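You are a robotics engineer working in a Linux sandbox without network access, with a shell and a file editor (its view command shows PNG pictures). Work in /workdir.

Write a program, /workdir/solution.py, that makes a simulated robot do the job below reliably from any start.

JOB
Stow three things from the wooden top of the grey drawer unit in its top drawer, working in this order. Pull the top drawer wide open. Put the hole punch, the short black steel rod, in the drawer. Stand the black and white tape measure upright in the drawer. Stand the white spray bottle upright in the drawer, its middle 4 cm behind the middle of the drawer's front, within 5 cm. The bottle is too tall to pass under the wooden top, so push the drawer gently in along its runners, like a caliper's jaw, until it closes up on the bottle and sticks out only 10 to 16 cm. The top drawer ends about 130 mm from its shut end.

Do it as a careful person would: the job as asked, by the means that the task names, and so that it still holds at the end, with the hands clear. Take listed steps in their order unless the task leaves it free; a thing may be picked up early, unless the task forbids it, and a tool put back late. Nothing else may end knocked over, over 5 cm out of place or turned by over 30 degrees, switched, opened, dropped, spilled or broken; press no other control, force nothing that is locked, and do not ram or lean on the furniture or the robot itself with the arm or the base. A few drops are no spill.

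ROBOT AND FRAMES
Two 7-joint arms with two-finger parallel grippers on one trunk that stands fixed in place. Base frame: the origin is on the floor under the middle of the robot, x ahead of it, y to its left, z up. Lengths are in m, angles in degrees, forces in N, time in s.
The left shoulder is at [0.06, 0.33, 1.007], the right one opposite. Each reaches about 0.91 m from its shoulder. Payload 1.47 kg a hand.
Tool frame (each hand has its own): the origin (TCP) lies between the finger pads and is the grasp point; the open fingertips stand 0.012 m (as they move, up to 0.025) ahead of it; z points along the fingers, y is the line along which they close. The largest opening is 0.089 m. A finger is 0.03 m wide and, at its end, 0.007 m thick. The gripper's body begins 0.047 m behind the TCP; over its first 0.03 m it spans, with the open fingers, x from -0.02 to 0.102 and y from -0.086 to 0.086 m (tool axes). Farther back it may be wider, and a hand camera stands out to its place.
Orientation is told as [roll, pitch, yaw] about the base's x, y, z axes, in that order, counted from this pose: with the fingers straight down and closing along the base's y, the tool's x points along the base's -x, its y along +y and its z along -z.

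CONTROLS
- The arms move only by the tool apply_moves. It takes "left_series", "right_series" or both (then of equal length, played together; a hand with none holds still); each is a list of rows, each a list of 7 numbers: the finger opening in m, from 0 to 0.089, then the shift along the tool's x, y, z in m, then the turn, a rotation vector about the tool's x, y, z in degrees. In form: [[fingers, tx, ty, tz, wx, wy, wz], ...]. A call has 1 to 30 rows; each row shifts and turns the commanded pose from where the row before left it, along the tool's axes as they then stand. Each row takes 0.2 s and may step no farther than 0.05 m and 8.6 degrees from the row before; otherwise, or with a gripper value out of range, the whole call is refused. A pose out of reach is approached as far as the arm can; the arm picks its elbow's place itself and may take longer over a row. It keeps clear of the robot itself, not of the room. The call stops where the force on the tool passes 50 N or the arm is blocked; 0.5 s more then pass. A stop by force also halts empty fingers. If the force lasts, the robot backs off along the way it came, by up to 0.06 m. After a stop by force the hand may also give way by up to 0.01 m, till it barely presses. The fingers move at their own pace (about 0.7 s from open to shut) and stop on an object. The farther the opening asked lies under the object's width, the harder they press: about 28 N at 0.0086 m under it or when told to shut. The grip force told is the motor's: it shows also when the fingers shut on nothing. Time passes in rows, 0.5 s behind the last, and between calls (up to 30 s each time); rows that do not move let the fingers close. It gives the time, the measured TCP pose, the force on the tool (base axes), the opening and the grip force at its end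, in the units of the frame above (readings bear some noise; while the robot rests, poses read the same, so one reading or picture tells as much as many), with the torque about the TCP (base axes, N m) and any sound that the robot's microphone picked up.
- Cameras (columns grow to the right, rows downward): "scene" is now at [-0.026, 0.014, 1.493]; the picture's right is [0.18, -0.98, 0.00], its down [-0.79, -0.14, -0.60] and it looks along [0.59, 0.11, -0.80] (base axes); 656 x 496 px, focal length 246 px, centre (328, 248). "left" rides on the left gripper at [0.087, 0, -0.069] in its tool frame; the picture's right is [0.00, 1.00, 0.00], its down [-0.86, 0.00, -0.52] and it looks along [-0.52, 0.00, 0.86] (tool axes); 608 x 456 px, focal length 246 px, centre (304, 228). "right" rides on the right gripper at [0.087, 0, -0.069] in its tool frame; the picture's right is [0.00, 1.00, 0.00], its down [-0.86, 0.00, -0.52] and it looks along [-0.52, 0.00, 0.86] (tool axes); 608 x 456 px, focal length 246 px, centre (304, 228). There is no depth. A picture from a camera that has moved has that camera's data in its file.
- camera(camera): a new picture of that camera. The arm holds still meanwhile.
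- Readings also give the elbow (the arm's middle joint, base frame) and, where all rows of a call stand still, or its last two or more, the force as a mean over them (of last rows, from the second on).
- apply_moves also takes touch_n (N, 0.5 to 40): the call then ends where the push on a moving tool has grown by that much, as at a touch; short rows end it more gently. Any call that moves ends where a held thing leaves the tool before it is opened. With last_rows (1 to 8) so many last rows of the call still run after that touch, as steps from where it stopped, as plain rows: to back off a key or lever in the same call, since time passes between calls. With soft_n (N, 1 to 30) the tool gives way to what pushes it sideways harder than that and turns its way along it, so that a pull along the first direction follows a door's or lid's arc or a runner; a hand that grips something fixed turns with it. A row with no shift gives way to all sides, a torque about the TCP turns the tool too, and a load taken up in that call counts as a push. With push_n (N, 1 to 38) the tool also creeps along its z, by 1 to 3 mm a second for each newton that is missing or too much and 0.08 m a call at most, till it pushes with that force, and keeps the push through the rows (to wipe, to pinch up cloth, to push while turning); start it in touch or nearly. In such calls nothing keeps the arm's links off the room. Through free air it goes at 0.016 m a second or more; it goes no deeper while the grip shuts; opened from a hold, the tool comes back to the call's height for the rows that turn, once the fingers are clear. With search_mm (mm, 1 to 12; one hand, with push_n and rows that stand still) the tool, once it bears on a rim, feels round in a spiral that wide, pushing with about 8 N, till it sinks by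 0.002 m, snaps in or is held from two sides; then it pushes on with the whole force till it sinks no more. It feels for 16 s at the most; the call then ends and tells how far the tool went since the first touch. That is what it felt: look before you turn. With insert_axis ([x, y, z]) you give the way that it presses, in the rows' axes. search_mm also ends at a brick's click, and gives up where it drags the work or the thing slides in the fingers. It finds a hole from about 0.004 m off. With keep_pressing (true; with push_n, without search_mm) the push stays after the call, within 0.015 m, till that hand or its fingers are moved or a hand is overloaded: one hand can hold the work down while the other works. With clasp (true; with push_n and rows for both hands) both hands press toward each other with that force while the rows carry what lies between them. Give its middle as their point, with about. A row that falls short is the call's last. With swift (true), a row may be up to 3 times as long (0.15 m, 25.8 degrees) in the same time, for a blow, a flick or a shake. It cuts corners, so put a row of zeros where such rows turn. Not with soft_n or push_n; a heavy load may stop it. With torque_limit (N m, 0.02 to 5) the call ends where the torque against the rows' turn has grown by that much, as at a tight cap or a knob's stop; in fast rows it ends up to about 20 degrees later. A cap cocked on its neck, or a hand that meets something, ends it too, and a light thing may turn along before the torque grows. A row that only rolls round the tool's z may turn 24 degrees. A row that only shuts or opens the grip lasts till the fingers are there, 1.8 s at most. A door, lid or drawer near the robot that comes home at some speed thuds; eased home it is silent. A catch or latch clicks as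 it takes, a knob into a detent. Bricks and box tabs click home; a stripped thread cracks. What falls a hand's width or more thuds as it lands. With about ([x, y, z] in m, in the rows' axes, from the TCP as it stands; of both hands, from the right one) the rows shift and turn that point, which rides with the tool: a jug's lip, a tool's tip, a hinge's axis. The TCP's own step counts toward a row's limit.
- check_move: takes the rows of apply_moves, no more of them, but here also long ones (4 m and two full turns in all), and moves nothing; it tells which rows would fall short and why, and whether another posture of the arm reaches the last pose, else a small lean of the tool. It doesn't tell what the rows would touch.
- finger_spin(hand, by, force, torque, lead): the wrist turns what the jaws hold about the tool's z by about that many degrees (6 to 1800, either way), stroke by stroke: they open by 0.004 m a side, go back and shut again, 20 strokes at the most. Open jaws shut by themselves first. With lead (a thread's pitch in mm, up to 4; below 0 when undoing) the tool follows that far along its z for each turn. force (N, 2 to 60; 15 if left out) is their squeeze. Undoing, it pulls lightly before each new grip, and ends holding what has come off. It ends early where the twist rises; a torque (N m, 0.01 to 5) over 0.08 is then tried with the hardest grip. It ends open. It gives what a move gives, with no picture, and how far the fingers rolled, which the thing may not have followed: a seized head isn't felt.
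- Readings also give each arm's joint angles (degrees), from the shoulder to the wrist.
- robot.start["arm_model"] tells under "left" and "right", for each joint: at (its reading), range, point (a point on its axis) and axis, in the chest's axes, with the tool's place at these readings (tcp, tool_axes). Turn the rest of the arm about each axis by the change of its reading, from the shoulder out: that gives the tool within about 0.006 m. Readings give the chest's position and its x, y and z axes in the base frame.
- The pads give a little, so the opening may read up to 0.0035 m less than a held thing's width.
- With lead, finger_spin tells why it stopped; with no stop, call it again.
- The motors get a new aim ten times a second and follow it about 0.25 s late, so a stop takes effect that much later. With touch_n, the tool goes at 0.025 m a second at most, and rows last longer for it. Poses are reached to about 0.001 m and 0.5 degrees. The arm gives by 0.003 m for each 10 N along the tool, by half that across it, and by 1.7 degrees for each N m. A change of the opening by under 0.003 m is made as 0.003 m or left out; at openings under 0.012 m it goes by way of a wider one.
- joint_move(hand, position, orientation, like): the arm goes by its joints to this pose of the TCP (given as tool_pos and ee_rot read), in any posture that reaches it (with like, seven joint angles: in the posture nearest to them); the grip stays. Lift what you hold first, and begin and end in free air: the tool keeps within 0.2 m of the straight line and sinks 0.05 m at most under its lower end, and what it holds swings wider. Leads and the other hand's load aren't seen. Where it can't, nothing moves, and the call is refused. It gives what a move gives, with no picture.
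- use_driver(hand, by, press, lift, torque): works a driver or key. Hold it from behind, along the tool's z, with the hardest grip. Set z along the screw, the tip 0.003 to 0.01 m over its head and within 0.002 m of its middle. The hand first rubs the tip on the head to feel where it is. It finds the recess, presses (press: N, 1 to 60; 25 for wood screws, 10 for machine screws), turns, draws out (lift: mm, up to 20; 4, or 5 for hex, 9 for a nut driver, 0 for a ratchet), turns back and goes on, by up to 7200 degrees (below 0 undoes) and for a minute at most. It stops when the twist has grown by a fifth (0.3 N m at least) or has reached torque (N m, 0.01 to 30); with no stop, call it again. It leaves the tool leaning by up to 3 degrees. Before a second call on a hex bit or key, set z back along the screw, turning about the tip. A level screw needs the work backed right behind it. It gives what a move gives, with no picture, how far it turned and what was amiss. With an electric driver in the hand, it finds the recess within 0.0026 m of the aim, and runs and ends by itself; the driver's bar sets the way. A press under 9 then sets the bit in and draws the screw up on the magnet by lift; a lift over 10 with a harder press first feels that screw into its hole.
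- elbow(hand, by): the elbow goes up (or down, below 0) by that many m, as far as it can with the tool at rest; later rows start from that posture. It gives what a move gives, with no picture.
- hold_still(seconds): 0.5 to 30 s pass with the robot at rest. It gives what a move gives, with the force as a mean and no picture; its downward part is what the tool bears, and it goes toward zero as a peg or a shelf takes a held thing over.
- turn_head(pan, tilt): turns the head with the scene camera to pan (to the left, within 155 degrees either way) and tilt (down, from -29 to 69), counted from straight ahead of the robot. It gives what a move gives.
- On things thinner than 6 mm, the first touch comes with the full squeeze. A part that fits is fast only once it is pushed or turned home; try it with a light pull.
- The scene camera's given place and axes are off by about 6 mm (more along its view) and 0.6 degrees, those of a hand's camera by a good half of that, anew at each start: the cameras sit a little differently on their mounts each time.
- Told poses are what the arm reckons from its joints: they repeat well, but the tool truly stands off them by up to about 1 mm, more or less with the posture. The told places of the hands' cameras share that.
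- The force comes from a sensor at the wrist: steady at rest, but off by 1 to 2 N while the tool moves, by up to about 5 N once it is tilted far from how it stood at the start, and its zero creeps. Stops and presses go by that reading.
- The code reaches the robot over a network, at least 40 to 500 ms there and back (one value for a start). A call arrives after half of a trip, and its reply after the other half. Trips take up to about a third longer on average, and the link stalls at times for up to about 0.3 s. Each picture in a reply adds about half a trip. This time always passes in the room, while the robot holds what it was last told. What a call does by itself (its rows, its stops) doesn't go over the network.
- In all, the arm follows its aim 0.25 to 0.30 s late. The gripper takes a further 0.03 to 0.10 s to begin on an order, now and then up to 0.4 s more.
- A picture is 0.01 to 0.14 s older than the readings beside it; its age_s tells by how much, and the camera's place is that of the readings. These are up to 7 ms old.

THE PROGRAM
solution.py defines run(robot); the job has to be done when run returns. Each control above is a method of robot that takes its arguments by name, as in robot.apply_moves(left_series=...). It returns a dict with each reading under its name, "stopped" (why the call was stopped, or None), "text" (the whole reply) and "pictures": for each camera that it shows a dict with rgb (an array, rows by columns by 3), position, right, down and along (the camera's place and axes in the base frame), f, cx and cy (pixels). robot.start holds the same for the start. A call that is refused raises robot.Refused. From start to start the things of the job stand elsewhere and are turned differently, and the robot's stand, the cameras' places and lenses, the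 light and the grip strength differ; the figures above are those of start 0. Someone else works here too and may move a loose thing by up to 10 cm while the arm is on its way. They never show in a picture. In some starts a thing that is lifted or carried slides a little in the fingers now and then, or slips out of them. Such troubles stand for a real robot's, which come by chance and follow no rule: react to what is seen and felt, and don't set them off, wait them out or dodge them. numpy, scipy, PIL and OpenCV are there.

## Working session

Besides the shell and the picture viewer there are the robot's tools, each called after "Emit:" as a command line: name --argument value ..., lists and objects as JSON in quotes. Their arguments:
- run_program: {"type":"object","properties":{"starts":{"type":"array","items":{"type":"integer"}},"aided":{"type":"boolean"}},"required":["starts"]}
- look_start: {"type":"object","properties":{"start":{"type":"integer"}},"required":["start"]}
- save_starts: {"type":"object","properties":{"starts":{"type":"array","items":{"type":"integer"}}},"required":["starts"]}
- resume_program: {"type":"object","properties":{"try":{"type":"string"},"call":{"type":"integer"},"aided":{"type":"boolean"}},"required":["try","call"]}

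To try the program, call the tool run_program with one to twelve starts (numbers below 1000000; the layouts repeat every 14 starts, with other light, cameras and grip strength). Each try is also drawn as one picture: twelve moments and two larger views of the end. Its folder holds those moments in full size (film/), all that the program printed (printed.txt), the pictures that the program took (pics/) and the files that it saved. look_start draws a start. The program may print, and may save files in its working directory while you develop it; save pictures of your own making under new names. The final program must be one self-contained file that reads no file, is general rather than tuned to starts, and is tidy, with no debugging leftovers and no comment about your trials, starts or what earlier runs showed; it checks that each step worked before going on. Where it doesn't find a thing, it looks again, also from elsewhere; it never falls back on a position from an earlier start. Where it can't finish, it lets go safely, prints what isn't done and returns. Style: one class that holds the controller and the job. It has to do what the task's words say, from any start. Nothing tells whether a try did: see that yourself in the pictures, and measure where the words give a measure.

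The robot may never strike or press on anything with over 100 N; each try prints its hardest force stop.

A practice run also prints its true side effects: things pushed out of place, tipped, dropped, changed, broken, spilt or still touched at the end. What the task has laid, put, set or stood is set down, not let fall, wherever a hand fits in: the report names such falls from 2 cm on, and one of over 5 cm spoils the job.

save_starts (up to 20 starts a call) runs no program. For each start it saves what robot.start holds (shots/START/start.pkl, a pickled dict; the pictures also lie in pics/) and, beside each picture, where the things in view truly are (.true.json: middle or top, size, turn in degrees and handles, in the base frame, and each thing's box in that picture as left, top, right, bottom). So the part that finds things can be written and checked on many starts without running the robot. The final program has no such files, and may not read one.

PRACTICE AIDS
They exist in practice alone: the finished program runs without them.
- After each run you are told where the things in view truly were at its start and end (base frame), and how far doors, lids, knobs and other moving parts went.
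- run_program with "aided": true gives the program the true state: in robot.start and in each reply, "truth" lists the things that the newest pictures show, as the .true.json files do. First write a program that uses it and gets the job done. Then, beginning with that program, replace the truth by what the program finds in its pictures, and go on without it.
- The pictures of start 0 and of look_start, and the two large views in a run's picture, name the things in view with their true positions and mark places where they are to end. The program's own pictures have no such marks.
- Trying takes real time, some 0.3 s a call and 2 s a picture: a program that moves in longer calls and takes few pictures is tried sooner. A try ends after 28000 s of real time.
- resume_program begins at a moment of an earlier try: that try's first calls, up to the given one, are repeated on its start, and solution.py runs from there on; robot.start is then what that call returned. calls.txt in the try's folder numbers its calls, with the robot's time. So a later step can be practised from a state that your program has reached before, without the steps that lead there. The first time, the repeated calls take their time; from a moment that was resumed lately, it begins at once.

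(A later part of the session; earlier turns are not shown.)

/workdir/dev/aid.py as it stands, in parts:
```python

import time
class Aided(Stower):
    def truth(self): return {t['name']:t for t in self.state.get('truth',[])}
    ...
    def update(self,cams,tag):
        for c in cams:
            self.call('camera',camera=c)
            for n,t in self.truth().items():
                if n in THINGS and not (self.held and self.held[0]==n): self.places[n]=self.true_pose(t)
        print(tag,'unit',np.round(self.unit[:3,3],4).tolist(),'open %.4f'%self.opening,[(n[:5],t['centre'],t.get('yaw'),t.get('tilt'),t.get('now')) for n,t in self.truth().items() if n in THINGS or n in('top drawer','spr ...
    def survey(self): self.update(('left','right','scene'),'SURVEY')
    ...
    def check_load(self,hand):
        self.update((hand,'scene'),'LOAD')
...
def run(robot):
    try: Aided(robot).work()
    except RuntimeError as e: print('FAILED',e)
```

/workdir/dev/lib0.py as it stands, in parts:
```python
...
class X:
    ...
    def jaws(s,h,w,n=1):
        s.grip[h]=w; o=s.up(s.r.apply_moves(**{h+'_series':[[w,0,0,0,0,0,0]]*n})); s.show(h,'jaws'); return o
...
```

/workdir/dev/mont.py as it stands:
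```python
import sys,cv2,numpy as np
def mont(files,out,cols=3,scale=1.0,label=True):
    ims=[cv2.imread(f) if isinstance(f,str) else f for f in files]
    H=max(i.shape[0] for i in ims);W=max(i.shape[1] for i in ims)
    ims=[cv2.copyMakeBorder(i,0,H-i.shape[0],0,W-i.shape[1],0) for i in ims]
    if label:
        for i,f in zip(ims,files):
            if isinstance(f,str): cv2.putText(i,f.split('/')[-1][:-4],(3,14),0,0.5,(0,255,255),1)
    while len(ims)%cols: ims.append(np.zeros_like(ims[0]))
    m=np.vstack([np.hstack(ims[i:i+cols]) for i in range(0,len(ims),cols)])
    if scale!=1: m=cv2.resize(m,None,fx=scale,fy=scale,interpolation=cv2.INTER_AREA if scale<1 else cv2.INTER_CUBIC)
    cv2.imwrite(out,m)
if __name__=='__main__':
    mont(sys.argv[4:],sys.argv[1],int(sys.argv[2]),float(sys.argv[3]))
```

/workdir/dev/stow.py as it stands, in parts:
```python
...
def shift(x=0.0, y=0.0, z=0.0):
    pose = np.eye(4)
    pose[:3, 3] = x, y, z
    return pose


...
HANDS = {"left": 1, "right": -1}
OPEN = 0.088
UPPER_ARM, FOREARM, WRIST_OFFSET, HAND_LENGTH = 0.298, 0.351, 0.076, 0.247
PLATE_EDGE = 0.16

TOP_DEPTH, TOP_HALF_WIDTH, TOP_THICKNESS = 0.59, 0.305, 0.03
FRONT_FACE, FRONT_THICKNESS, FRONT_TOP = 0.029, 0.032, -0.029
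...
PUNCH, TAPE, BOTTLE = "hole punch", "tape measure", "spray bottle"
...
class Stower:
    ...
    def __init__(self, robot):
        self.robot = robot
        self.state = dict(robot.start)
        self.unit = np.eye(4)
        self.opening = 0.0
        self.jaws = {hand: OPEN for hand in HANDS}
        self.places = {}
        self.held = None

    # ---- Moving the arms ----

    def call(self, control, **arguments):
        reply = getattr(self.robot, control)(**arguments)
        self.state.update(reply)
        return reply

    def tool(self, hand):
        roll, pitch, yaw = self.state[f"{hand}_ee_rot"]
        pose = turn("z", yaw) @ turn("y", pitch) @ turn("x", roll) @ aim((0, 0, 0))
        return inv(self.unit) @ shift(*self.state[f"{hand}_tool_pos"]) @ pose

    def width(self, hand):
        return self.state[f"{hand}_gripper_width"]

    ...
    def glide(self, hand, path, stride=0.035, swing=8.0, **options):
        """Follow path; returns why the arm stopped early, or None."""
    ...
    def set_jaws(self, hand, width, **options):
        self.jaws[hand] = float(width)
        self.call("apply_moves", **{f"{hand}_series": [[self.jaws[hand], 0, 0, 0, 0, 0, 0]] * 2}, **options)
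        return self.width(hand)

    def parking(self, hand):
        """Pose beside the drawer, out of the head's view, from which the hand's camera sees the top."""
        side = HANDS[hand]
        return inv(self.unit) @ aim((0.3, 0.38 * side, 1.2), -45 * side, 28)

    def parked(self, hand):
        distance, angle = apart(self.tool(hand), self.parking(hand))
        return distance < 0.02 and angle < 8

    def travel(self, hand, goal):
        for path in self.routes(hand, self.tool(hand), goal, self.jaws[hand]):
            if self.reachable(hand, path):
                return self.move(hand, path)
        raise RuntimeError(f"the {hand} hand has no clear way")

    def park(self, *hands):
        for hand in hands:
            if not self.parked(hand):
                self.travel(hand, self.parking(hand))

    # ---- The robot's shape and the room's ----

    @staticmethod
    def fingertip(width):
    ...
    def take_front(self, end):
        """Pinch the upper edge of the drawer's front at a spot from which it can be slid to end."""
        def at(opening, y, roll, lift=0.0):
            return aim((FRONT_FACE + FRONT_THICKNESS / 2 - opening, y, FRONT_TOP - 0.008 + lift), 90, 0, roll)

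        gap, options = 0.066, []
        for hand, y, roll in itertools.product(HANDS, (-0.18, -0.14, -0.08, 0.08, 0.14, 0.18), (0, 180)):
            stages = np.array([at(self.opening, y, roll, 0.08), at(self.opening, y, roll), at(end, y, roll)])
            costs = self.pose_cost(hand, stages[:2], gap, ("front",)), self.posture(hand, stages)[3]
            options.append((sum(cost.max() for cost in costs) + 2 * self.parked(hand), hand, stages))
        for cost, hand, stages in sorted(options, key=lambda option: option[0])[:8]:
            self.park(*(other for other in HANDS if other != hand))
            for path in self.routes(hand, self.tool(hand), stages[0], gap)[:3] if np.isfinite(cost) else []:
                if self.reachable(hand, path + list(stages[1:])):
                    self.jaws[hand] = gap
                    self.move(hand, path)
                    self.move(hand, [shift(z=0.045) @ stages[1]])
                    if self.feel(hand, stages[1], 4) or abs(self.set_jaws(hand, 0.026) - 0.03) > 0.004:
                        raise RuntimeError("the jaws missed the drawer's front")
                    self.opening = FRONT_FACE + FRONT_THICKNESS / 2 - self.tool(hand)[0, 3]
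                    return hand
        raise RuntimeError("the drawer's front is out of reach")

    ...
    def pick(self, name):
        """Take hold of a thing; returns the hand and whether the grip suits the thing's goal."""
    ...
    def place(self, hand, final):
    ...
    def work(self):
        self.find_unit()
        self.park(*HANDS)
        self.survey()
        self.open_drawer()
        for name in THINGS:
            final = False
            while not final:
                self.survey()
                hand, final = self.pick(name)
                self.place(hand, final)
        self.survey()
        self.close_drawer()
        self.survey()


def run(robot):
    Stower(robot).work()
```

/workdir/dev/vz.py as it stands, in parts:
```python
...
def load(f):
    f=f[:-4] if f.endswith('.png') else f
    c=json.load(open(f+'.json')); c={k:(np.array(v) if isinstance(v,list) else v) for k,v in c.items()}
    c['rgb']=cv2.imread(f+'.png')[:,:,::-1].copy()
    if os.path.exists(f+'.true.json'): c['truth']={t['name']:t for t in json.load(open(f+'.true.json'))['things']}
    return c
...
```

```bash
cd /workdir; sed -n 232,246p dev/stow.py; cat runs/008_start0/printed.txt | cut -c1-260 | head -150
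```

```text
            elbow = shoulder + along * line + np.sqrt(UPPER_ARM ** 2 - along ** 2) * across(np.array([0, 0, 1.0]), line)
        twist = np.degrees(np.arctan2(np.sum(crank * poses[..., :3, 1], -1), np.sum(crank * poses[..., :3, 0], -1))) % 360
        bend = np.degrees(np.arccos(np.clip(np.sum(direction(heel - elbow) * axis, -1), -1, 1)))
        strain = (np.maximum(span - 0.6, 0) / 0.03 + np.maximum(0.3 - span, 0) / 0.05
                  + np.maximum(np.abs(twist - 180) - 135, 0) / 20
                  + np.maximum(25 - bend, 0) / 15 + np.maximum(bend - 125, 0) / 20)
        return wrist, elbow, twist, np.where((span > 0.643) | (span < 0.2), np.inf, strain)

    def inner_face(self):
        return FRONT_FACE + FRONT_THICKNESS - self.opening

    def obstacles(self, hand, ignore):
        """Boxes to keep off; the first two are the faces that things stand on."""
        face, inner = FRONT_FACE - self.opening, self.inner_face()
        boxes = [block((0, -TOP_HALF_WIDTH, -TOP_THICKNESS), (TOP_DEPTH, TOP_HALF_WIDTH, 0)),
    6.9 l n30  [-0.2074, 0.2994, 0.3141] F [1.0, 0.1, -1.3] w 0.0887 q [15, -23, -10, 100, 15, 112, 67] tw 246 st 0.0 
   10.4 l n14  [-0.2403, 0.4302, 0.305] F [0.4, 0.3, 0.3] w 0.0887 q [-11, -50, -13, 123, 15, 94, 116] tw 285 st 0.0 
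   17.3 r n30  [-0.1996, -0.1819, 0.3213] F [-0.1, 0.1, -0.2] w 0.0887 q [21, -22, -13, 97, 15, 112, 71] tw 111 st 0.0 
   20.8 r n14  [-0.2391, -0.3306, 0.304] F [-0.1, -0.3, -0.7] w 0.0887 q [-4, -51, -15, 123, 12, 93, 120] tw 75 st 0.0 
SURVEY unit [0.54, -0.05, 0.895] open 0.0000 [('top d', [0.775, -0.05, 0.779], None, None, 0.0), ('hole ', [0.648, -0.053, 0.901], 180.0, 88, None), ('tape ', [0.794, -0.032, 0.928], 16.0, 1, None), ('spray', [0.674, 0.178, 1.03], 98.0, 0, None)]
   28.4 r n30  [-0.1348, -0.0595, -0.0322] F [-0.1, -0.5, 0.5] w 0.07 q [58, 29, 1, 114, -50, 94, 50] tw 138 st 0.0 
   31.1 r n10  [-0.0702, 0.0006, -0.095] F [-0.6, -0.1, 0.3] w 0.07 q [65, 36, -5, 138, -118, 84, 87] tw 103 st 0.0 
   32.1 r n2  [-0.0253, 0.0, -0.095] F [-0.3, 0.4, 0.1] w 0.07 q [61, 38, -8, 134, -124, 81, 87] tw 104 st 0.0 
   34.6 r n11 {'touch_n': 3.0} [0.0094, -0.0002, -0.0957] F [-2.0, -0.1, 0.9] w 0.07 q [60, 40, -11, 129, -127, 77, 86] tw 106 st 0.0 stopped in row 9 (right hand): the force on the tool changed by as much as was asked; the commanded pose now lies on the row's
   35.4 r n1  [0.0022, -0.0004, -0.0955] F [-0.1, 0.1, 0.1] w 0.07 q [60, 40, -11, 130, -126, 78, 86] tw 106 st 0.0 
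   36.9 r n2 {'soft_n': 2} [0.002, -0.0004, -0.0955] F [0.7, 1.4, 0.1] w 0.0333 q [60, 40, -11, 130, -126, 78, 86] tw 106 st 0.0 
   39.2 r n8  [-0.0251, -0.0004, -0.0956] F [4.1, 1.2, 0.2] w 0.0333 q [62, 39, -9, 134, -124, 81, 87] tw 104 st 0.0 
   41.4 r n8  [-0.1192, -0.0002, -0.0956] F [2.1, 2.0, 0.0] w 0.0333 q [69, 35, -1, 142, -111, 88, 88] tw 101 st 0.1 
   43.3 r n2  [-0.1192, -0.0002, -0.0955] F [-0.5, 0.0, 0.2] w 0.0697 q [69, 35, -1, 142, -111, 88, 88] tw 101 st 0.1 
   44.4 r n2  [-0.1556, -0.0005, -0.0912] F [-0.2, -0.2, 0.3] w 0.0697 q [72, 34, 2, 145, -106, 91, 89] tw 101 st 0.4 
   48.5 r n16  [-0.0754, 0.0806, 0.0434] F [0.0, -0.1, 0.0] w 0.066 q [44, 15, -3, 102, 1, 62, -48] tw 228 st 0.0 
   49.6 r n2  [-0.0755, 0.0798, 0.0082] F [0.2, -0.1, 0.4] w 0.0656 q [44, 17, -3, 106, 1, 57, -49] tw 229 st 0.0 
   52.3 r n10 {'touch_n': 4} [-0.0764, 0.0802, -0.0371] F [0.1, -0.5, -0.2] w 0.0656 q [47, 20, -5, 109, 2, 50, -49] tw 228 st 0.0 
   54.3 r n2  [-0.0766, 0.0802, -0.0369] F [0.0, -0.7, -0.2] w 0.0299 q [47, 20, -5, 109, 2, 50, -49] tw 228 st 0.0 
   58.4 r n17  [-0.3204, 0.0804, -0.037] F [3.9, 1.2, -0.2] w 0.0299 q [59, -5, 6, 142, 0, 42, -23] tw 203 st 0.0 
   60.6 r n8 {'touch_n': 12} [-0.3501, 0.0804, -0.037] F [4.4, 1.0, -0.4] w 0.0299 q [61, -7, 9, 144, 1, 42, -20] tw 199 st 0.0 
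   62.3 r n2  [-0.3501, 0.0804, -0.037] F [-0.1, -0.4, -0.3] w 0.0547 q [61, -7, 9, 144, 1, 42, -20] tw 199 st 0.0 
   63.6 r n3  [-0.3516, 0.0801, 0.0442] F [0.2, -0.2, -0.5] w 0.0547 q [60, -15, 9, 137, 2, 57, -21] tw 199 st 0.0 
   70.5 r n30  [-0.2449, -0.3045, 0.2898] F [-0.2, -0.1, -0.5] w 0.0881 q [-6, -49, -13, 123, 15, 97, 107] tw 83 st 0.0 
   71.6 r n2  [-0.2376, -0.3298, 0.3059] F [-0.1, 0.3, -0.1] w 0.0881 q [-11, -49, -12, 122, 15, 94, 117] tw 74 st 0.0 
SURVEY unit [0.5389, -0.05, 0.895] open 0.3951 [('top d', [0.381, -0.05, 0.779], None, None, 0.3944), ('hole ', [0.648, -0.053, 0.901], 180.0, 88, None), ('tape ', [0.794, -0.032, 0.928], 16.0, 1, None), ('spray', [0.674, 0.178, 1.03], 98.0, 0, None)]
PLAN hole punch True ('right', 'z', [0.0, 0.17, -0.98], 'x', [-0.0, 0.98, 0.17], [0.006, 0.0, 0.006], 0.012) cpu 0.8
   80.0 r n30  [0.0546, -0.0636, 0.1548] F [0.2, -0.5, -0.3] w 0.0425 q [6, 22, 20, 74, -7, 85, 6] tw 178 st 0.0 
   82.9 r n10  [0.1089, -0.0141, 0.1276] F [0.1, -0.5, -0.2] w 0.0425 q [1, 35, 31, 64, -9, 79, -61] tw 249 st 0.3 
INSPECT unit [0.5389, -0.05, 0.895] open 0.3951 [('top d', [0.381, -0.05, 0.779], None, None, 0.3944), ('hole ', [0.648, -0.053, 0.901], 180.0, 88, None), ('tape ', [0.794, -0.032, 0.928], 16.0, 1, None), ('spray', [0.674, 0.178, 1.03], 98.0, 0, None), ('spray
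   84.1 r n2  [0.1092, -0.0065, 0.0786] F [-0.3, -0.2, -0.3] w 0.0425 q [1, 36, 31, 71, -9, 72, -60] tw 249 st 0.0 
INSPECT unit [0.5389, -0.05, 0.895] open 0.3951 [('top d', [0.381, -0.05, 0.779], None, None, 0.3944), ('hole ', [0.648, -0.053, 0.901], 180.0, 88, None), ('tape ', [0.794, -0.032, 0.928], 16.0, 1, None), ('spray', [0.674, 0.178, 1.03], 98.0, 0, None), ('spray
   85.2 r n1  [0.1087, -0.0052, 0.0779] F [0.0, -0.4, -0.2] w 0.0425 q [1, 36, 31, 71, -9, 72, -60] tw 249 st 0.0 
   88.4 r n12 {'touch_n': 3.0} [0.1088, 0.0034, 0.0261] F [-0.2, -0.4, 0.3] w 0.0425 q [2, 38, 30, 76, -10, 64, -60] tw 249 st 0.0 stopped in row 12 (right hand): the force on the tool changed by as much as was asked; the commanded pose now lies on the row's l
   89.3 r n1  [0.1089, 0.0031, 0.0272] F [-0.1, -0.2, -0.3] w 0.0425 q [2, 38, 30, 76, -10, 64, -60] tw 249 st 0.0 
   90.8 r n2  [0.1091, 0.0031, 0.0278] F [0.3, 0.1, 0.5] w 0.0109 q [2, 38, 30, 76, -10, 64, -60] tw 249 st 0.0 
   92.3 r n4  [0.1085, 0.0028, 0.0527] F [0.0, -0.1, -1.0] w 0.0109 q [2, 37, 30, 73, -10, 68, -60] tw 249 st 0.0 
LOAD unit [0.5389, -0.05, 0.895] open 0.3951 [('top d', [0.381, -0.05, 0.779], None, None, 0.3944), ('hole ', [0.647, -0.053, 0.926], 176.0, 88, None), ('tape ', [0.794, -0.032, 0.928], 16.0, 1, None), ('spray', [0.674, 0.178, 1.03], 98.0, 0, None), ('spray', 
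   96.8 r n16  [-0.1371, -0.1268, 0.0534] F [-0.1, -0.5, -0.8] w 0.0109 q [-20, -17, 36, 133, 20, 67, -129] tw 299 st 0.0 
LOAD unit [0.5389, -0.05, 0.895] open 0.3951 [('top d', [0.381, -0.05, 0.779], None, None, 0.3944), ('hole ', [0.406, -0.181, 0.926], -139.0, 88, None), ('tape ', [0.794, -0.032, 0.928], 16.0, 1, None), ('spray', [0.674, 0.178, 1.03], 98.0, 0, None)]
   99.2 r n7  [-0.1384, -0.1257, -0.0723] F [0.1, -0.6, -1.3] w 0.0109 q [-19, -1, 40, 143, 15, 41, -126] tw 302 st 0.0 
LOAD unit [0.5389, -0.05, 0.895] open 0.3951 [('top d', [0.381, -0.05, 0.779], None, None, 0.3944), ('hole ', [0.405, -0.18, 0.801], -139.0, 88, None), ('tape ', [0.794, -0.032, 0.928], 16.0, 1, None), ('spray', [0.674, 0.178, 1.03], 98.0, 0, None)]
  102.2 r n10 {'touch_n': 3} [-0.1387, -0.1259, -0.1068] F [0.3, -0.7, 0.0] w 0.0109 q [-18, 5, 39, 145, 9, 34, -122] tw 303 st 0.0 stopped in row 9 (right hand): the force on the tool changed by as much as was asked; the commanded pose now lies on the row's l
  103.5 r n2  [-0.1388, -0.1258, -0.1069] F [-0.1, -0.3, -0.5] w 0.0289 q [-18, 5, 39, 145, 9, 34, -122] tw 303 st 0.0 
  106.0 r n9  [-0.1295, -0.1352, 0.0126] F [-0.1, -0.4, -0.3] w 0.0289 q [-18, -12, 35, 136, 18, 59, -129] tw 301 st 0.0 
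  112.9 r n30  [-0.2113, -0.2818, 0.2316] F [0.4, 0.1, -0.2] w 0.0881 q [-72, -42, 33, 116, 31, 116, 28] tw 123 st 0.0 
  115.6 r n10  [-0.2386, -0.3304, 0.3044] F [0.1, -0.2, -0.3] w 0.0881 q [-91, -52, 18, 117, 44, 123, 74] tw 75 st 0.0 
SURVEY unit [0.5389, -0.05, 0.895] open 0.3951 [('top d', [0.381, -0.05, 0.779], None, None, 0.3943), ('hole ', [0.405, -0.18, 0.766], -138.0, 88, None), ('tape ', [0.794, -0.032, 0.928], 16.0, 1, None), ('spray', [0.674, 0.178, 1.03], 98.0, 0, None)]
PLAN tape measure True ('right', 'z', [0.62, 0.18, -0.77], 'x', [0.74, 0.21, 0.64], [0.0, 0.0, 0.04], 0.032) cpu 0.5
  123.5 r n30  [0.0856, -0.0814, 0.1637] F [-0.4, -0.2, -0.3] w 0.0768 q [-73, -30, 84, 116, 54, 33, -32] tw 173 st 0.0 
  125.3 r n6  [0.1939, 0.0006, 0.1157] F [0.0, -0.4, 0.0] w 0.0768 q [-108, -46, 113, 88, 60, 36, -25] tw 167 st 0.0 
INSPECT unit [0.5389, -0.05, 0.895] open 0.3951 [('top d', [0.381, -0.05, 0.779], None, None, 0.3943), ('hole ', [0.405, -0.18, 0.766], -138.0, 88, None), ('tape ', [0.794, -0.032, 0.928], 16.0, 1, None), ('spray', [0.674, 0.178, 1.03], 98.0, 0, None), ('spray
  126.6 r n2  [0.2241, 0.009, 0.0787] F [0.3, -0.6, -0.3] w 0.0768 q [-115, -52, 119, 80, 63, 35, -26] tw 168 st 0.0 
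INSPECT unit [0.5389, -0.05, 0.895] open 0.3951 [('top d', [0.381, -0.05, 0.779], None, None, 0.3943), ('hole ', [0.405, -0.18, 0.766], -138.0, 88, None), ('tape ', [0.794, -0.032, 0.928], 16.0, 1, None), ('spray', [0.674, 0.178, 1.03], 98.0, 0, None), ('spray
  127.6 r n1  [0.224, 0.0091, 0.0784] F [-0.1, -0.4, -0.5] w 0.0768 q [-115, -52, 119, 80, 63, 35, -26] tw 168 st 0.0 
  130.5 r n11 {'touch_n': 4} [0.2549, 0.0183, 0.0386] F [0.0, -0.4, -0.4] w 0.0768 q [-122, -60, 122, 71, 65, 35, -24] tw 168 st 0.0 
  132.0 r n2  [0.2548, 0.0178, 0.0394] F [0.4, -0.3, -0.2] w 0.032 q [-122, -60, 122, 71, 65, 35, -24] tw 168 st 0.0 
  133.4 r n4  [0.2555, 0.0184, 0.0635] F [-0.3, -0.3, -3.5] w 0.032 q [-122, -59, 120, 70, 64, 38, -22] tw 168 st 0.0 
LOAD unit [0.5389, -0.05, 0.895] open 0.3951 [('top d', [0.381, -0.05, 0.779], None, None, 0.3943), ('hole ', [0.405, -0.18, 0.766], -138.0, 88, None), ('tape ', [0.795, -0.031, 0.953], 16.0, 0, None), ('spray', [0.674, 0.178, 1.03], 98.0, 0, None), ('spray', 
  139.6 r n24  [-0.1345, 0.1293, 0.0632] F [0.1, -0.1, -3.1] w 0.032 q [-35, -54, 86, 131, 55, 29, 5] tw 107 st 0.0 
LOAD unit [0.5389, -0.05, 0.895] open 0.3951 [('top d', [0.381, -0.05, 0.779], None, None, 0.3943), ('hole ', [0.405, -0.18, 0.766], -138.0, 88, None), ('tape ', [0.405, 0.08, 0.952], 15.0, 0, None), ('spray', [0.674, 0.178, 1.03], 98.0, 0, None), ('spray', [0
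  142.0 r n7  [-0.1353, 0.1308, -0.0607] F [0.0, -0.3, -3.0] w 0.032 q [-49, -52, 112, 131, 71, 11, -1] tw 85 st 0.0 
LOAD unit [0.5389, -0.05, 0.895] open 0.3951 [('top d', [0.381, -0.05, 0.779], None, None, 0.3943), ('hole ', [0.405, -0.18, 0.766], -138.0, 88, None), ('tape ', [0.404, 0.081, 0.828], 15.0, 1, None), ('spray', [0.674, 0.178, 1.03], 98.0, 0, None), ('spray', [
  144.9 r n10 {'touch_n': 3} [-0.1344, 0.1295, -0.0951] F [0.2, -0.4, -3.0] w 0.032 q [-56, -51, 121, 128, 79, 4, -8] tw 76 st 0.0 stopped in row 10 (right hand): the force on the tool changed by as much as was asked; the commanded pose now lies on the row's l
  146.2 r n2  [-0.1343, 0.1295, -0.0951] F [0.0, -0.4, -0.3] w 0.0496 q [-56, -51, 121, 128, 79, 4, -8] tw 76 st 0.0 
  148.7 r n9  [-0.1835, 0.1168, 0.0059] F [0.0, -0.4, 0.0] w 0.0496 q [-28, -50, 93, 140, 54, 18, 13] tw 93 st 0.0 
  154.6 r n24  [-0.2381, -0.3296, 0.3063] F [0.3, -0.4, -0.4] w 0.0877 q [-60, -47, 7, 119, 35, 109, 90] tw 75 st 0.0 
SURVEY unit [0.5389, -0.05, 0.895] open 0.3951 [('top d', [0.381, -0.05, 0.779], None, None, 0.3943), ('hole ', [0.405, -0.18, 0.766], -138.0, 88, None), ('tape ', [0.405, 0.08, 0.794], 15.0, 1, None), ('spray', [0.674, 0.178, 1.03], 98.0, 0, None)]
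PLAN spray bottle True ('left', 'z', [0.12, -0.86, -0.5], 'x', [-0.07, 0.5, -0.87], [-0.004, 0.0, 0.256], 0.027) cpu 0.5
  160.7 l n16  [0.1222, 0.3131, 0.3076] F [1.9, -0.1, -0.4] w 0.0721 q [-2, 26, -19, 64, 68, 100, 84] tw 276 st 0.0 
INSPECT unit [0.5389, -0.05, 0.895] open 0.3951 [('top d', [0.381, -0.05, 0.779], None, None, 0.3943), ('hole ', [0.405, -0.18, 0.766], -138.0, 88, None), ('tape ', [0.405, 0.08, 0.794], 15.0, 1, None), ('spray', [0.674, 0.178, 1.03], 98.0, 0, None), ('spray',
  162.0 l n2  [0.1294, 0.27, 0.2804] F [1.6, 0.2, -0.2] w 0.0721 q [2, 24, -18, 70, 66, 93, 83] tw 274 st 0.0 
INSPECT unit [0.5389, -0.05, 0.895] open 0.3951 [('top d', [0.381, -0.05, 0.779], None, None, 0.3943), ('hole ', [0.405, -0.18, 0.766], -138.0, 88, None), ('tape ', [0.405, 0.08, 0.794], 15.0, 1, None), ('spray', [0.674, 0.178, 1.03], 98.0, 0, None), ('spray',
  163.8 l n1  [0.1296, 0.2703, 0.2799] F [1.8, 0.0, -0.3] w 0.0721 q [2, 24, -18, 70, 66, 93, 83] tw 274 st 0.0 
  166.5 l n10 {'touch_n': 4} [0.1363, 0.227, 0.2562] F [1.6, 0.2, -0.8] w 0.0721 q [6, 23, -16, 75, 66, 86, 81] tw 273 st 0.0 
  168.2 l n2  [0.136, 0.2272, 0.2562] F [0.7, 0.1, -0.7] w 0.0241 q [6, 23, -16, 75, 66, 86, 82] tw 273 st 0.0 
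  169.6 l n4  [0.1366, 0.227, 0.2806] F [1.8, -0.2, -8.8] w 0.0241 q [5, 24, -16, 71, 66, 88, 85] tw 276 st 0.0 
LOAD unit [0.5389, -0.05, 0.895] open 0.3951 [('top d', [0.381, -0.05, 0.779], None, None, 0.3943), ('hole ', [0.405, -0.18, 0.766], -138.0, 88, None), ('tape ', [0.405, 0.08, 0.794], 15.0, 1, None), ('spray', [0.675, 0.178, 1.054], 98.0, 0, None), ('spray', [
  175.9 l n24  [-0.2931, -0.0055, 0.282] F [1.5, -0.2, -8.5] w 0.0241 q [29, -43, 15, 140, 68, 52, 103] tw 303 st 0.0 
LOAD unit [0.5389, -0.05, 0.895] open 0.3951 [('top d', [0.381, -0.05, 0.779], None, None, 0.3943), ('hole ', [0.405, -0.18, 0.766], -138.0, 88, None), ('tape ', [0.405, 0.08, 0.794], 15.0, 1, None), ('spray', [0.246, -0.054, 1.055], 90.0, 0, None), ('spray', 
  178.4 l n7  [-0.2934, -0.0037, 0.1556] F [2.0, -0.3, -8.8] w 0.0241 q [33, -39, 18, 154, 86, 42, 82] tw 282 st 1.4 
LOAD unit [0.5389, -0.05, 0.895] open 0.3951 [('top d', [0.381, -0.05, 0.779], None, None, 0.3943), ('hole ', [0.405, -0.18, 0.766], -138.0, 88, None), ('tape ', [0.405, 0.08, 0.794], 15.0, 1, None), ('spray', [0.245, -0.053, 0.929], 90.0, 0, None), ('spray', 
  181.3 l n10 {'touch_n': 3} [-0.2933, -0.0048, 0.1222] F [1.9, 0.0, -7.7] w 0.0241 q [33, -35, 19, 156, 93, 40, 74] tw 273 st 1.7 stopped in row 10 (left hand): the force on the tool changed by as much as was asked; the commanded pose now lies on the row's li
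  182.6 l n2  [-0.2933, -0.0049, 0.1223] F [1.6, -0.1, -0.9] w 0.0415 q [34, -35, 19, 156, 93, 40, 74] tw 272 st 1.7 
  185.1 l n9  [-0.2942, 0.0658, 0.2021] F [2.0, -0.2, -1.1] w 0.0415 q [29, -54, 7, 157, 69, 55, 93] tw 288 st 1.6 
  189.2 l n16  [-0.2399, 0.4292, 0.3048] F [0.2, 0.7, 0.4] w 0.0881 q [0, -52, -17, 123, 10, 92, 123] tw 285 st 0.0 
SURVEY unit [0.5389, -0.05, 0.895] open 0.3951 [('top d', [0.381, -0.05, 0.779], None, None, 0.3943), ('hole ', [0.405, -0.18, 0.766], -138.0, 88, None), ('tape ', [0.405, 0.08, 0.794], 15.0, 1, None), ('spray', [0.246, -0.054, 0.895], 90.0, 0, None), ('spray'
  196.7 r n30  [-0.3501, 0.1393, 0.06] F [0.6, -0.6, -0.3] w 0.0656 q [-20, -42, 77, 120, 41, 77, -35] tw 183 st 0.0 
  197.8 r n2  [-0.3511, 0.1396, 0.042] F [0.4, -0.6, -0.2] w 0.0656 q [-18, -40, 78, 123, 41, 71, -49] tw 197 st 0.0 
  198.7 r n1  [-0.3494, 0.1405, 0.0082] F [0.3, -0.6, -0.4] w 0.0656 q [-21, -39, 83, 126, 44, 66, -50] tw 197 st 0.0 
  201.3 r n10 {'touch_n': 4} [-0.3509, 0.1393, -0.0362] F [0.5, -0.8, -0.3] w 0.0656 q [-24, -41, 91, 129, 48, 60, -52] tw 197 st 0.0 
  203.3 r n2  [-0.35, 0.1391, -0.0361] F [0.5, -0.9, -0.2] w 0.0299 q [-24, -41, 90, 129, 48, 60, -52] tw 197 st 0.0 
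  210.0 r n30  [-0.1764, 0.1391, -0.036] F [-4.5, -1.5, 2.0] w 0.0299 q [-63, -42, 106, 111, 47, 63, -67] tw 216 st 0.0 
  212.7 r n10  [-0.1172, 0.139, -0.0363] F [-5.0, -1.8, 2.0] w 0.0299 q [-76, -46, 111, 102, 47, 66, -70] tw 221 st 0.0 
  216.9 r n17 {'touch_n': 6} [-0.0855, 0.1389, -0.0365] F [-5.5, -1.1, 1.7] w 0.0299 q [-83, -48, 113, 96, 48, 68, -72] tw 223 st 0.0 
  218.6 r n2  [-0.0854, 0.139, -0.0365] F [0.4, -0.9, -0.6] w 0.0547 q [-83, -48, 113, 96, 48, 68, -72] tw 223 st 0.0 
  219.8 r n3  [-0.0826, 0.1384, 0.0438] F [0.4, -0.9, -0.5] w 0.0547 q [-81, -43, 108, 91, 42, 76, -69] tw 223 st 0.0 
  226.7 r n30  [-0.2311, -0.2991, 0.2901] F [0.4, -0.3, -0.8] w 0.0881 q [-89, -53, 21, 117, 44, 126, 65] tw 80 st 0.0 
  227.8 r n2  [-0.241, -0.329, 0.3064] F [0.4, -0.3, -0.5] w 0.0881 q [-95, -53, 18, 117, 45, 126, 73] tw 74 st 0.0 
SURVEY unit [0.5389, -0.05, 0.895] open 0.1305 [('top d', [0.645, -0.05, 0.779], None, None, 0.13), ('spray', [0.51, -0.054, 0.895], 90.0, 0, None), ('spray', [0.509, -0.09, 0.986], None, None, -0.0)]
```

```bash
cd /workdir; ls runs/008_start0 runs/008_start0/pics | head -120; cat shots/0/pics/000_scene.true.json; python3 -c "
import pickle;d=pickle.load(open('shots/0/start.pkl','rb'));print(d.keys());print(d['arm_model']);print(d['pictures']['left'].keys())"
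```

```text
runs/008_start0:
calls.txt
film
film.png
pics
printed.txt
solution.py

runs/008_start0/pics:
000_left.json
000_left.png
000_right.json
000_right.png
000_scene.json
000_scene.png
009_left.json
009_left.png
010_right.json
010_right.png
011_scene.json
011_scene.png
042_left.json
042_left.png
043_right.json
043_right.png
044_scene.json
044_scene.png
050_right.json
050_right.png
052_right.json
052_right.png
060_right.json
060_right.png
061_scene.json
061_scene.png
064_right.json
064_right.png
065_scene.json
065_scene.png
067_right.json
067_right.png
068_scene.json
068_scene.png
077_left.json
077_left.png
078_right.json
078_right.png
079_scene.json
079_scene.png
085_right.json
085_right.png
087_right.json
087_right.png
093_right.json
093_right.png
094_scene.json
094_scene.png
097_right.json
097_right.png
098_scene.json
098_scene.png
100_right.json
100_right.png
101_scene.json
101_scene.png
108_left.json
108_left.png
109_right.json
109_right.png
110_scene.json
110_scene.png
114_left.json
114_left.png
116_left.json
116_left.png
122_left.json
122_left.png
123_scene.json
123_scene.png
126_left.json
126_left.png
127_scene.json
127_scene.png
129_left.json
129_left.png
130_scene.json
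130_scene.png
137_left.json
137_left.png
138_right.json
138_right.png
139_scene.json
139_scene.png
157_left.json
157_left.png
158_right.json
158_right.png
159_scene.json
159_scene.png
{"time_s": 0.0, "things": [{"name": "top drawer", "centre": [0.775, -0.05, 0.779], "handles": [[0.544, -0.05, 0.795]], "moves": "slides", "axis": [-1.0, 0.0, 0.0], "now": 0.0, "shut_open": [0.0, 0.475], "box": [296, 219, 466, 261]}, {"name": "hole punch", "centre": [0.648, -0.053, 0.901], "size": [0.017, 0.015, 0.095], "yaw": 180.0, "tilt": 88, "foot_top_z": [0.889, 0.913], "box": [369, 198, 396, 204]}, {"name": "tape measure", "centre": [0.794, -0.032, 0.928], "size": [0.072, 0.032, 0.067], "yaw": 16.0, "tilt": 1, "foot_top_z": [0.895, 0.962], "box": [373, 159, 387, 183]}, {"name": "spray bottle", "centre": [0.674, 0.178, 1.03], "size": [0.111, 0.058, 0.27], "yaw": 98.0, "tilt": 0, "foot_top_z": [0.895, 1.165], "box": [303, 114, 337, 195]}, {"name": "spray bottle trigger", "centre": [0.68, 0.142, 1.12], "handles": [[0.68, 0.135, 1.115]], "moves": "turns", "axis": [0.99, 0.14, 0.0], "pivot": [0.679, 0.146, 1.143], "now": -0.0, "shut_open": [0.0, 20.0], "box": [328, 126, 333, 140]}]}dict_keys(['stopped', 'text', 't', 'left_tool_pos', 'left_ee_rot', 'left_force', 'left_wrist_torque', 'left_gripper_width', 'left_grip_force', 'left_joint angles', 'left_elbow', 'right_tool_pos', 'right_ee_rot', 'right_force', 'right_wrist_torque', 'right_gripper_width', 'right_grip_force', 'right_joint angles', 'right_elbow', 'chest position', 'chest axes', 'head pan, tilt', 'pictures', 'arm_model'])
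{'left': {'at': [67.05, -24.0, -25.67, 95.42, -10.6, 106.26, -139.5], 'range': [[-175.0, 175.0], [-116.0, 118.0], [-175.0, 175.0], [-3.0, 181.0], [-175.0, 175.0], [-95.0, 178.0], [-175.0, 175.0]], 'point': [[0.06, 0.33, 0.0], [0.06, 0.33, 0.0], [0.0135, 0.4397, 0.2677], [0.0513, 0.4088, 0.2869], [0.295, 0.2203, 0.4555], [0.295, 0.2203, 0.4555], [0.3528, 0.1712, 0.3584]], 'axis': [[0.0, 0.0, -1.0], [0.9209, 0.3899, 0.0], [0.1585, -0.3745, -0.9136], [0.6757, 0.7158, -0.1761], [-0.7316, 0.6221, -0.2786], [0.6477, 0.7619, 0.0006], [0.0007, -0.0014, 1.0]], 'slides': [False, False, False, False, False, False, False], 'tcp': [0.3527, 0.1714, 0.2086], 'tool_axes': [[-1.0, -0.0023, 0.0007], [-0.0023, 1.0, 0.0014], [-0.0007, 0.0014, -1.0]]}, 'right': {'at': [64.97, -17.53, -24.58, 89.35, -7.51, 106.52, -140.72], 'range': [[-175.0, 175.0], [-116.0, 118.0], [-175.0, 175.0], [-3.0, 181.0], [-175.0, 175.0], [-95.0, 178.0], [-175.0, 175.0]], 'point': [[0.06, -0.33, 0.0], [0.06, -0.33, 0.0], [0.0227, -0.41, 0.2794], [0.0617, -0.378, 0.2938], [0.3054, -0.1919, 0.4649], [0.3054, -0.1919, 0.4649], [0.3643, -0.1438, 0.368]], 'axis': [[0.0, 0.0, 1.0], [-0.9061, 0.4231, 0.0], [-0.1275, -0.2729, 0.9535], [-0.6561, 0.7442, 0.1253], [0.7424, 0.6065, 0.2847], [-0.6327, 0.7744, 0.0], [0.0003, 0.0002, -1.0]], 'slides': [False, False, False, False, False, False, False], 'tcp': [0.3644, -0.1438, 0.2182], 'tool_axes': [[-1.0, 0.0006, -0.0003], [0.0006, 1.0, 0.0002], [0.0003, 0.0002, -1.0]]}}
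dict_keys(['position', 'right', 'down', 'along', 'f', 'cx', 'cy', 'age_s', 'rgb'])
```

```bash
cd /workdir/dev; P=../runs/008_start0/pics; python3 mont.py /tmp/a.png 3 1 $P/042_left.png $P/043_right.png $P/044_scene.png $P/108_left.png $P/109_right.png $P/110_scene.png
```

```text
(no output)
```

View /tmp/a.png

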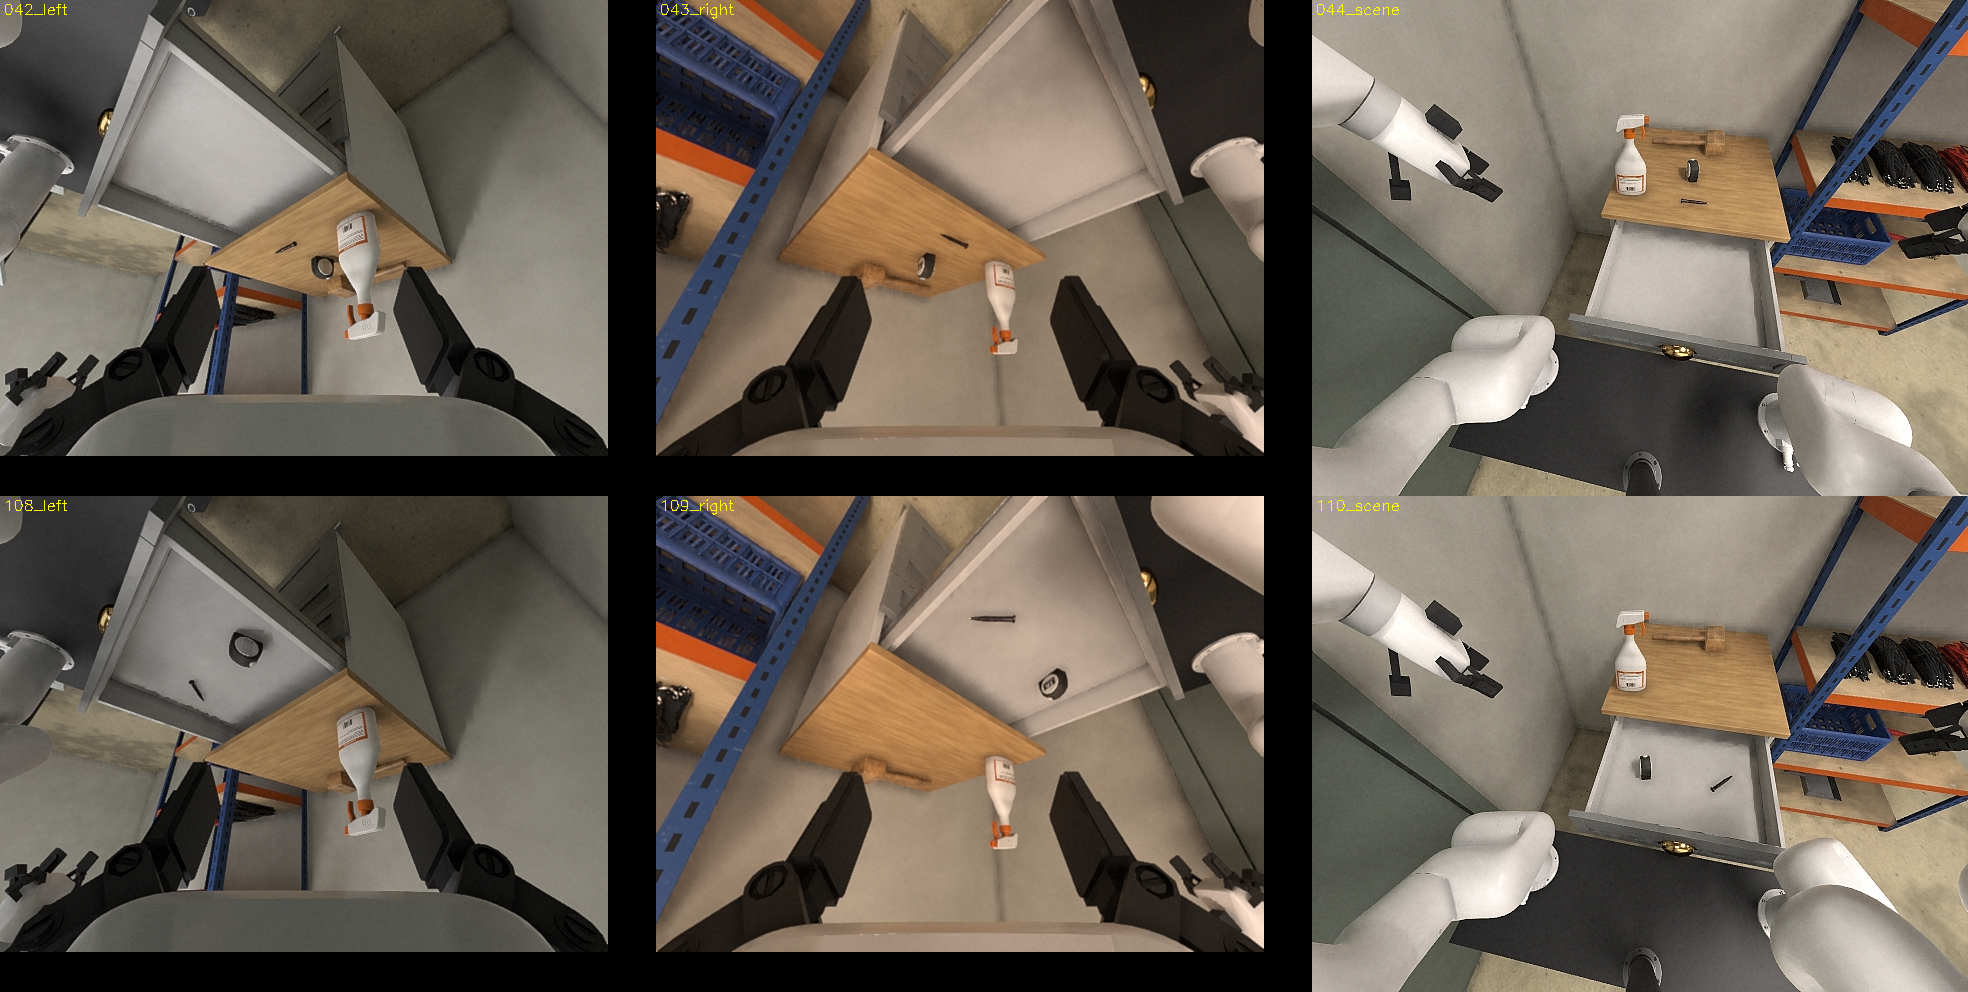

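```bash
cd /workdir/dev; df -h /workdir | tail -1; python3 - <<'E'
s=open('stow.py').read()
s=s.replace('''PLATE_EDGE = 0.16
''','''PLATE_EDGE = 0.16
PARKED_JOINTS = [0, -50, -16, 123, 12, 93, 122]
''')
s=s.replace('''                self.travel(hand, self.parking(hand))
''','''                self.travel(hand, self.parking(hand))
                if np.abs(np.subtract(self.state[f"{hand}_joint angles"], PARKED_JOINTS)).max() > 25:
                    self.call("joint_move", hand=hand, position=self.state[f"{hand}_tool_pos"],
                              orientation=self.state[f"{hand}_ee_rot"], like=PARKED_JOINTS)
''')
s=s.replace('''            options.append((sum(cost.max() for cost in costs) + 2 * self.parked(hand), hand, stages))''','''            across = BOTTLE in self.places and self.places[BOTTLE][0, 3] < 0 and y * HANDS[hand] < 0
            options.append((sum(cost.max() for cost in costs) + 2 * self.parked(hand) + 3 * across, hand, stages))''')
s=s.replace('''                self.survey()
                hand, final = self.pick(name)
                self.place(hand, final)
''','''                self.survey()
                try:
                    hand, final = self.pick(name)
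                    self.place(hand, final)
                except RuntimeError as trouble:
                    print("TROUBLE", trouble)
                    final, self.held = False, None
                    self.troubles += 1
                    if self.troubles > 3:
                        raise
                    for hand in HANDS:
                        if not self.parked(hand):
                            self.check_load(hand)
                            self.set_jaws(hand, min(OPEN, self.width(hand) + 0.018))
                            self.glide(hand, [shift(z=0.04) @ self.tool(hand) @ shift(z=-0.06)])
                            self.jaws[hand] = OPEN
                            self.park(hand)
''').replace('''        self.held = None

    # ---- Moving''','''        self.held = None
        self.troubles = 0

    # ---- Moving''')
open('stow.py','w').write(s)
a=open('aid.py').read()
a=a.replace("import time\n","import time,pickle\nLOG=[]\n")
a=a.replace('''            self.call('camera',camera=c)
''','''            r=self.call('camera',camera=c)
            LOG.append(dict(tag=tag,cam=c,n=len(LOG),pic={k:(cv2.imencode('.png',v)[1] if k=='rgb' else v) for k,v in r['pictures'][c].items()},truth=self.truth(),unit=self.unit.copy(),opening=self.opening,held=self.held,places=dict(self.places),state={k:v for k,v in self.state.items() if k not in('pictures','truth','text')}))
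''')
a=a.replace('''        return r
    def reachable''','''        if control=='joint_move': print('  JM',a['hand'],r['t'],r[a['hand']+'_joint angles'],r['stopped'])
        if r.get('stopped') and 'changed by as much' not in r['stopped']: print('  TEXT',r['text'][:900])
        return r
    def reachable''')
a=a.replace("    except RuntimeError as e: print('FAILED',e)","    except RuntimeError as e: print('FAILED',e)\n    finally: pickle.dump(LOG,open('log.pkl','wb'))")
open('aid.py','w').write(a)
E
cat stow.py aid.py > ../solution.py; python3 -c "import ast;ast.parse(open('../solution.py').read())"
```

```text
/dev/vda        252G  1.5G   80G   2% /
```

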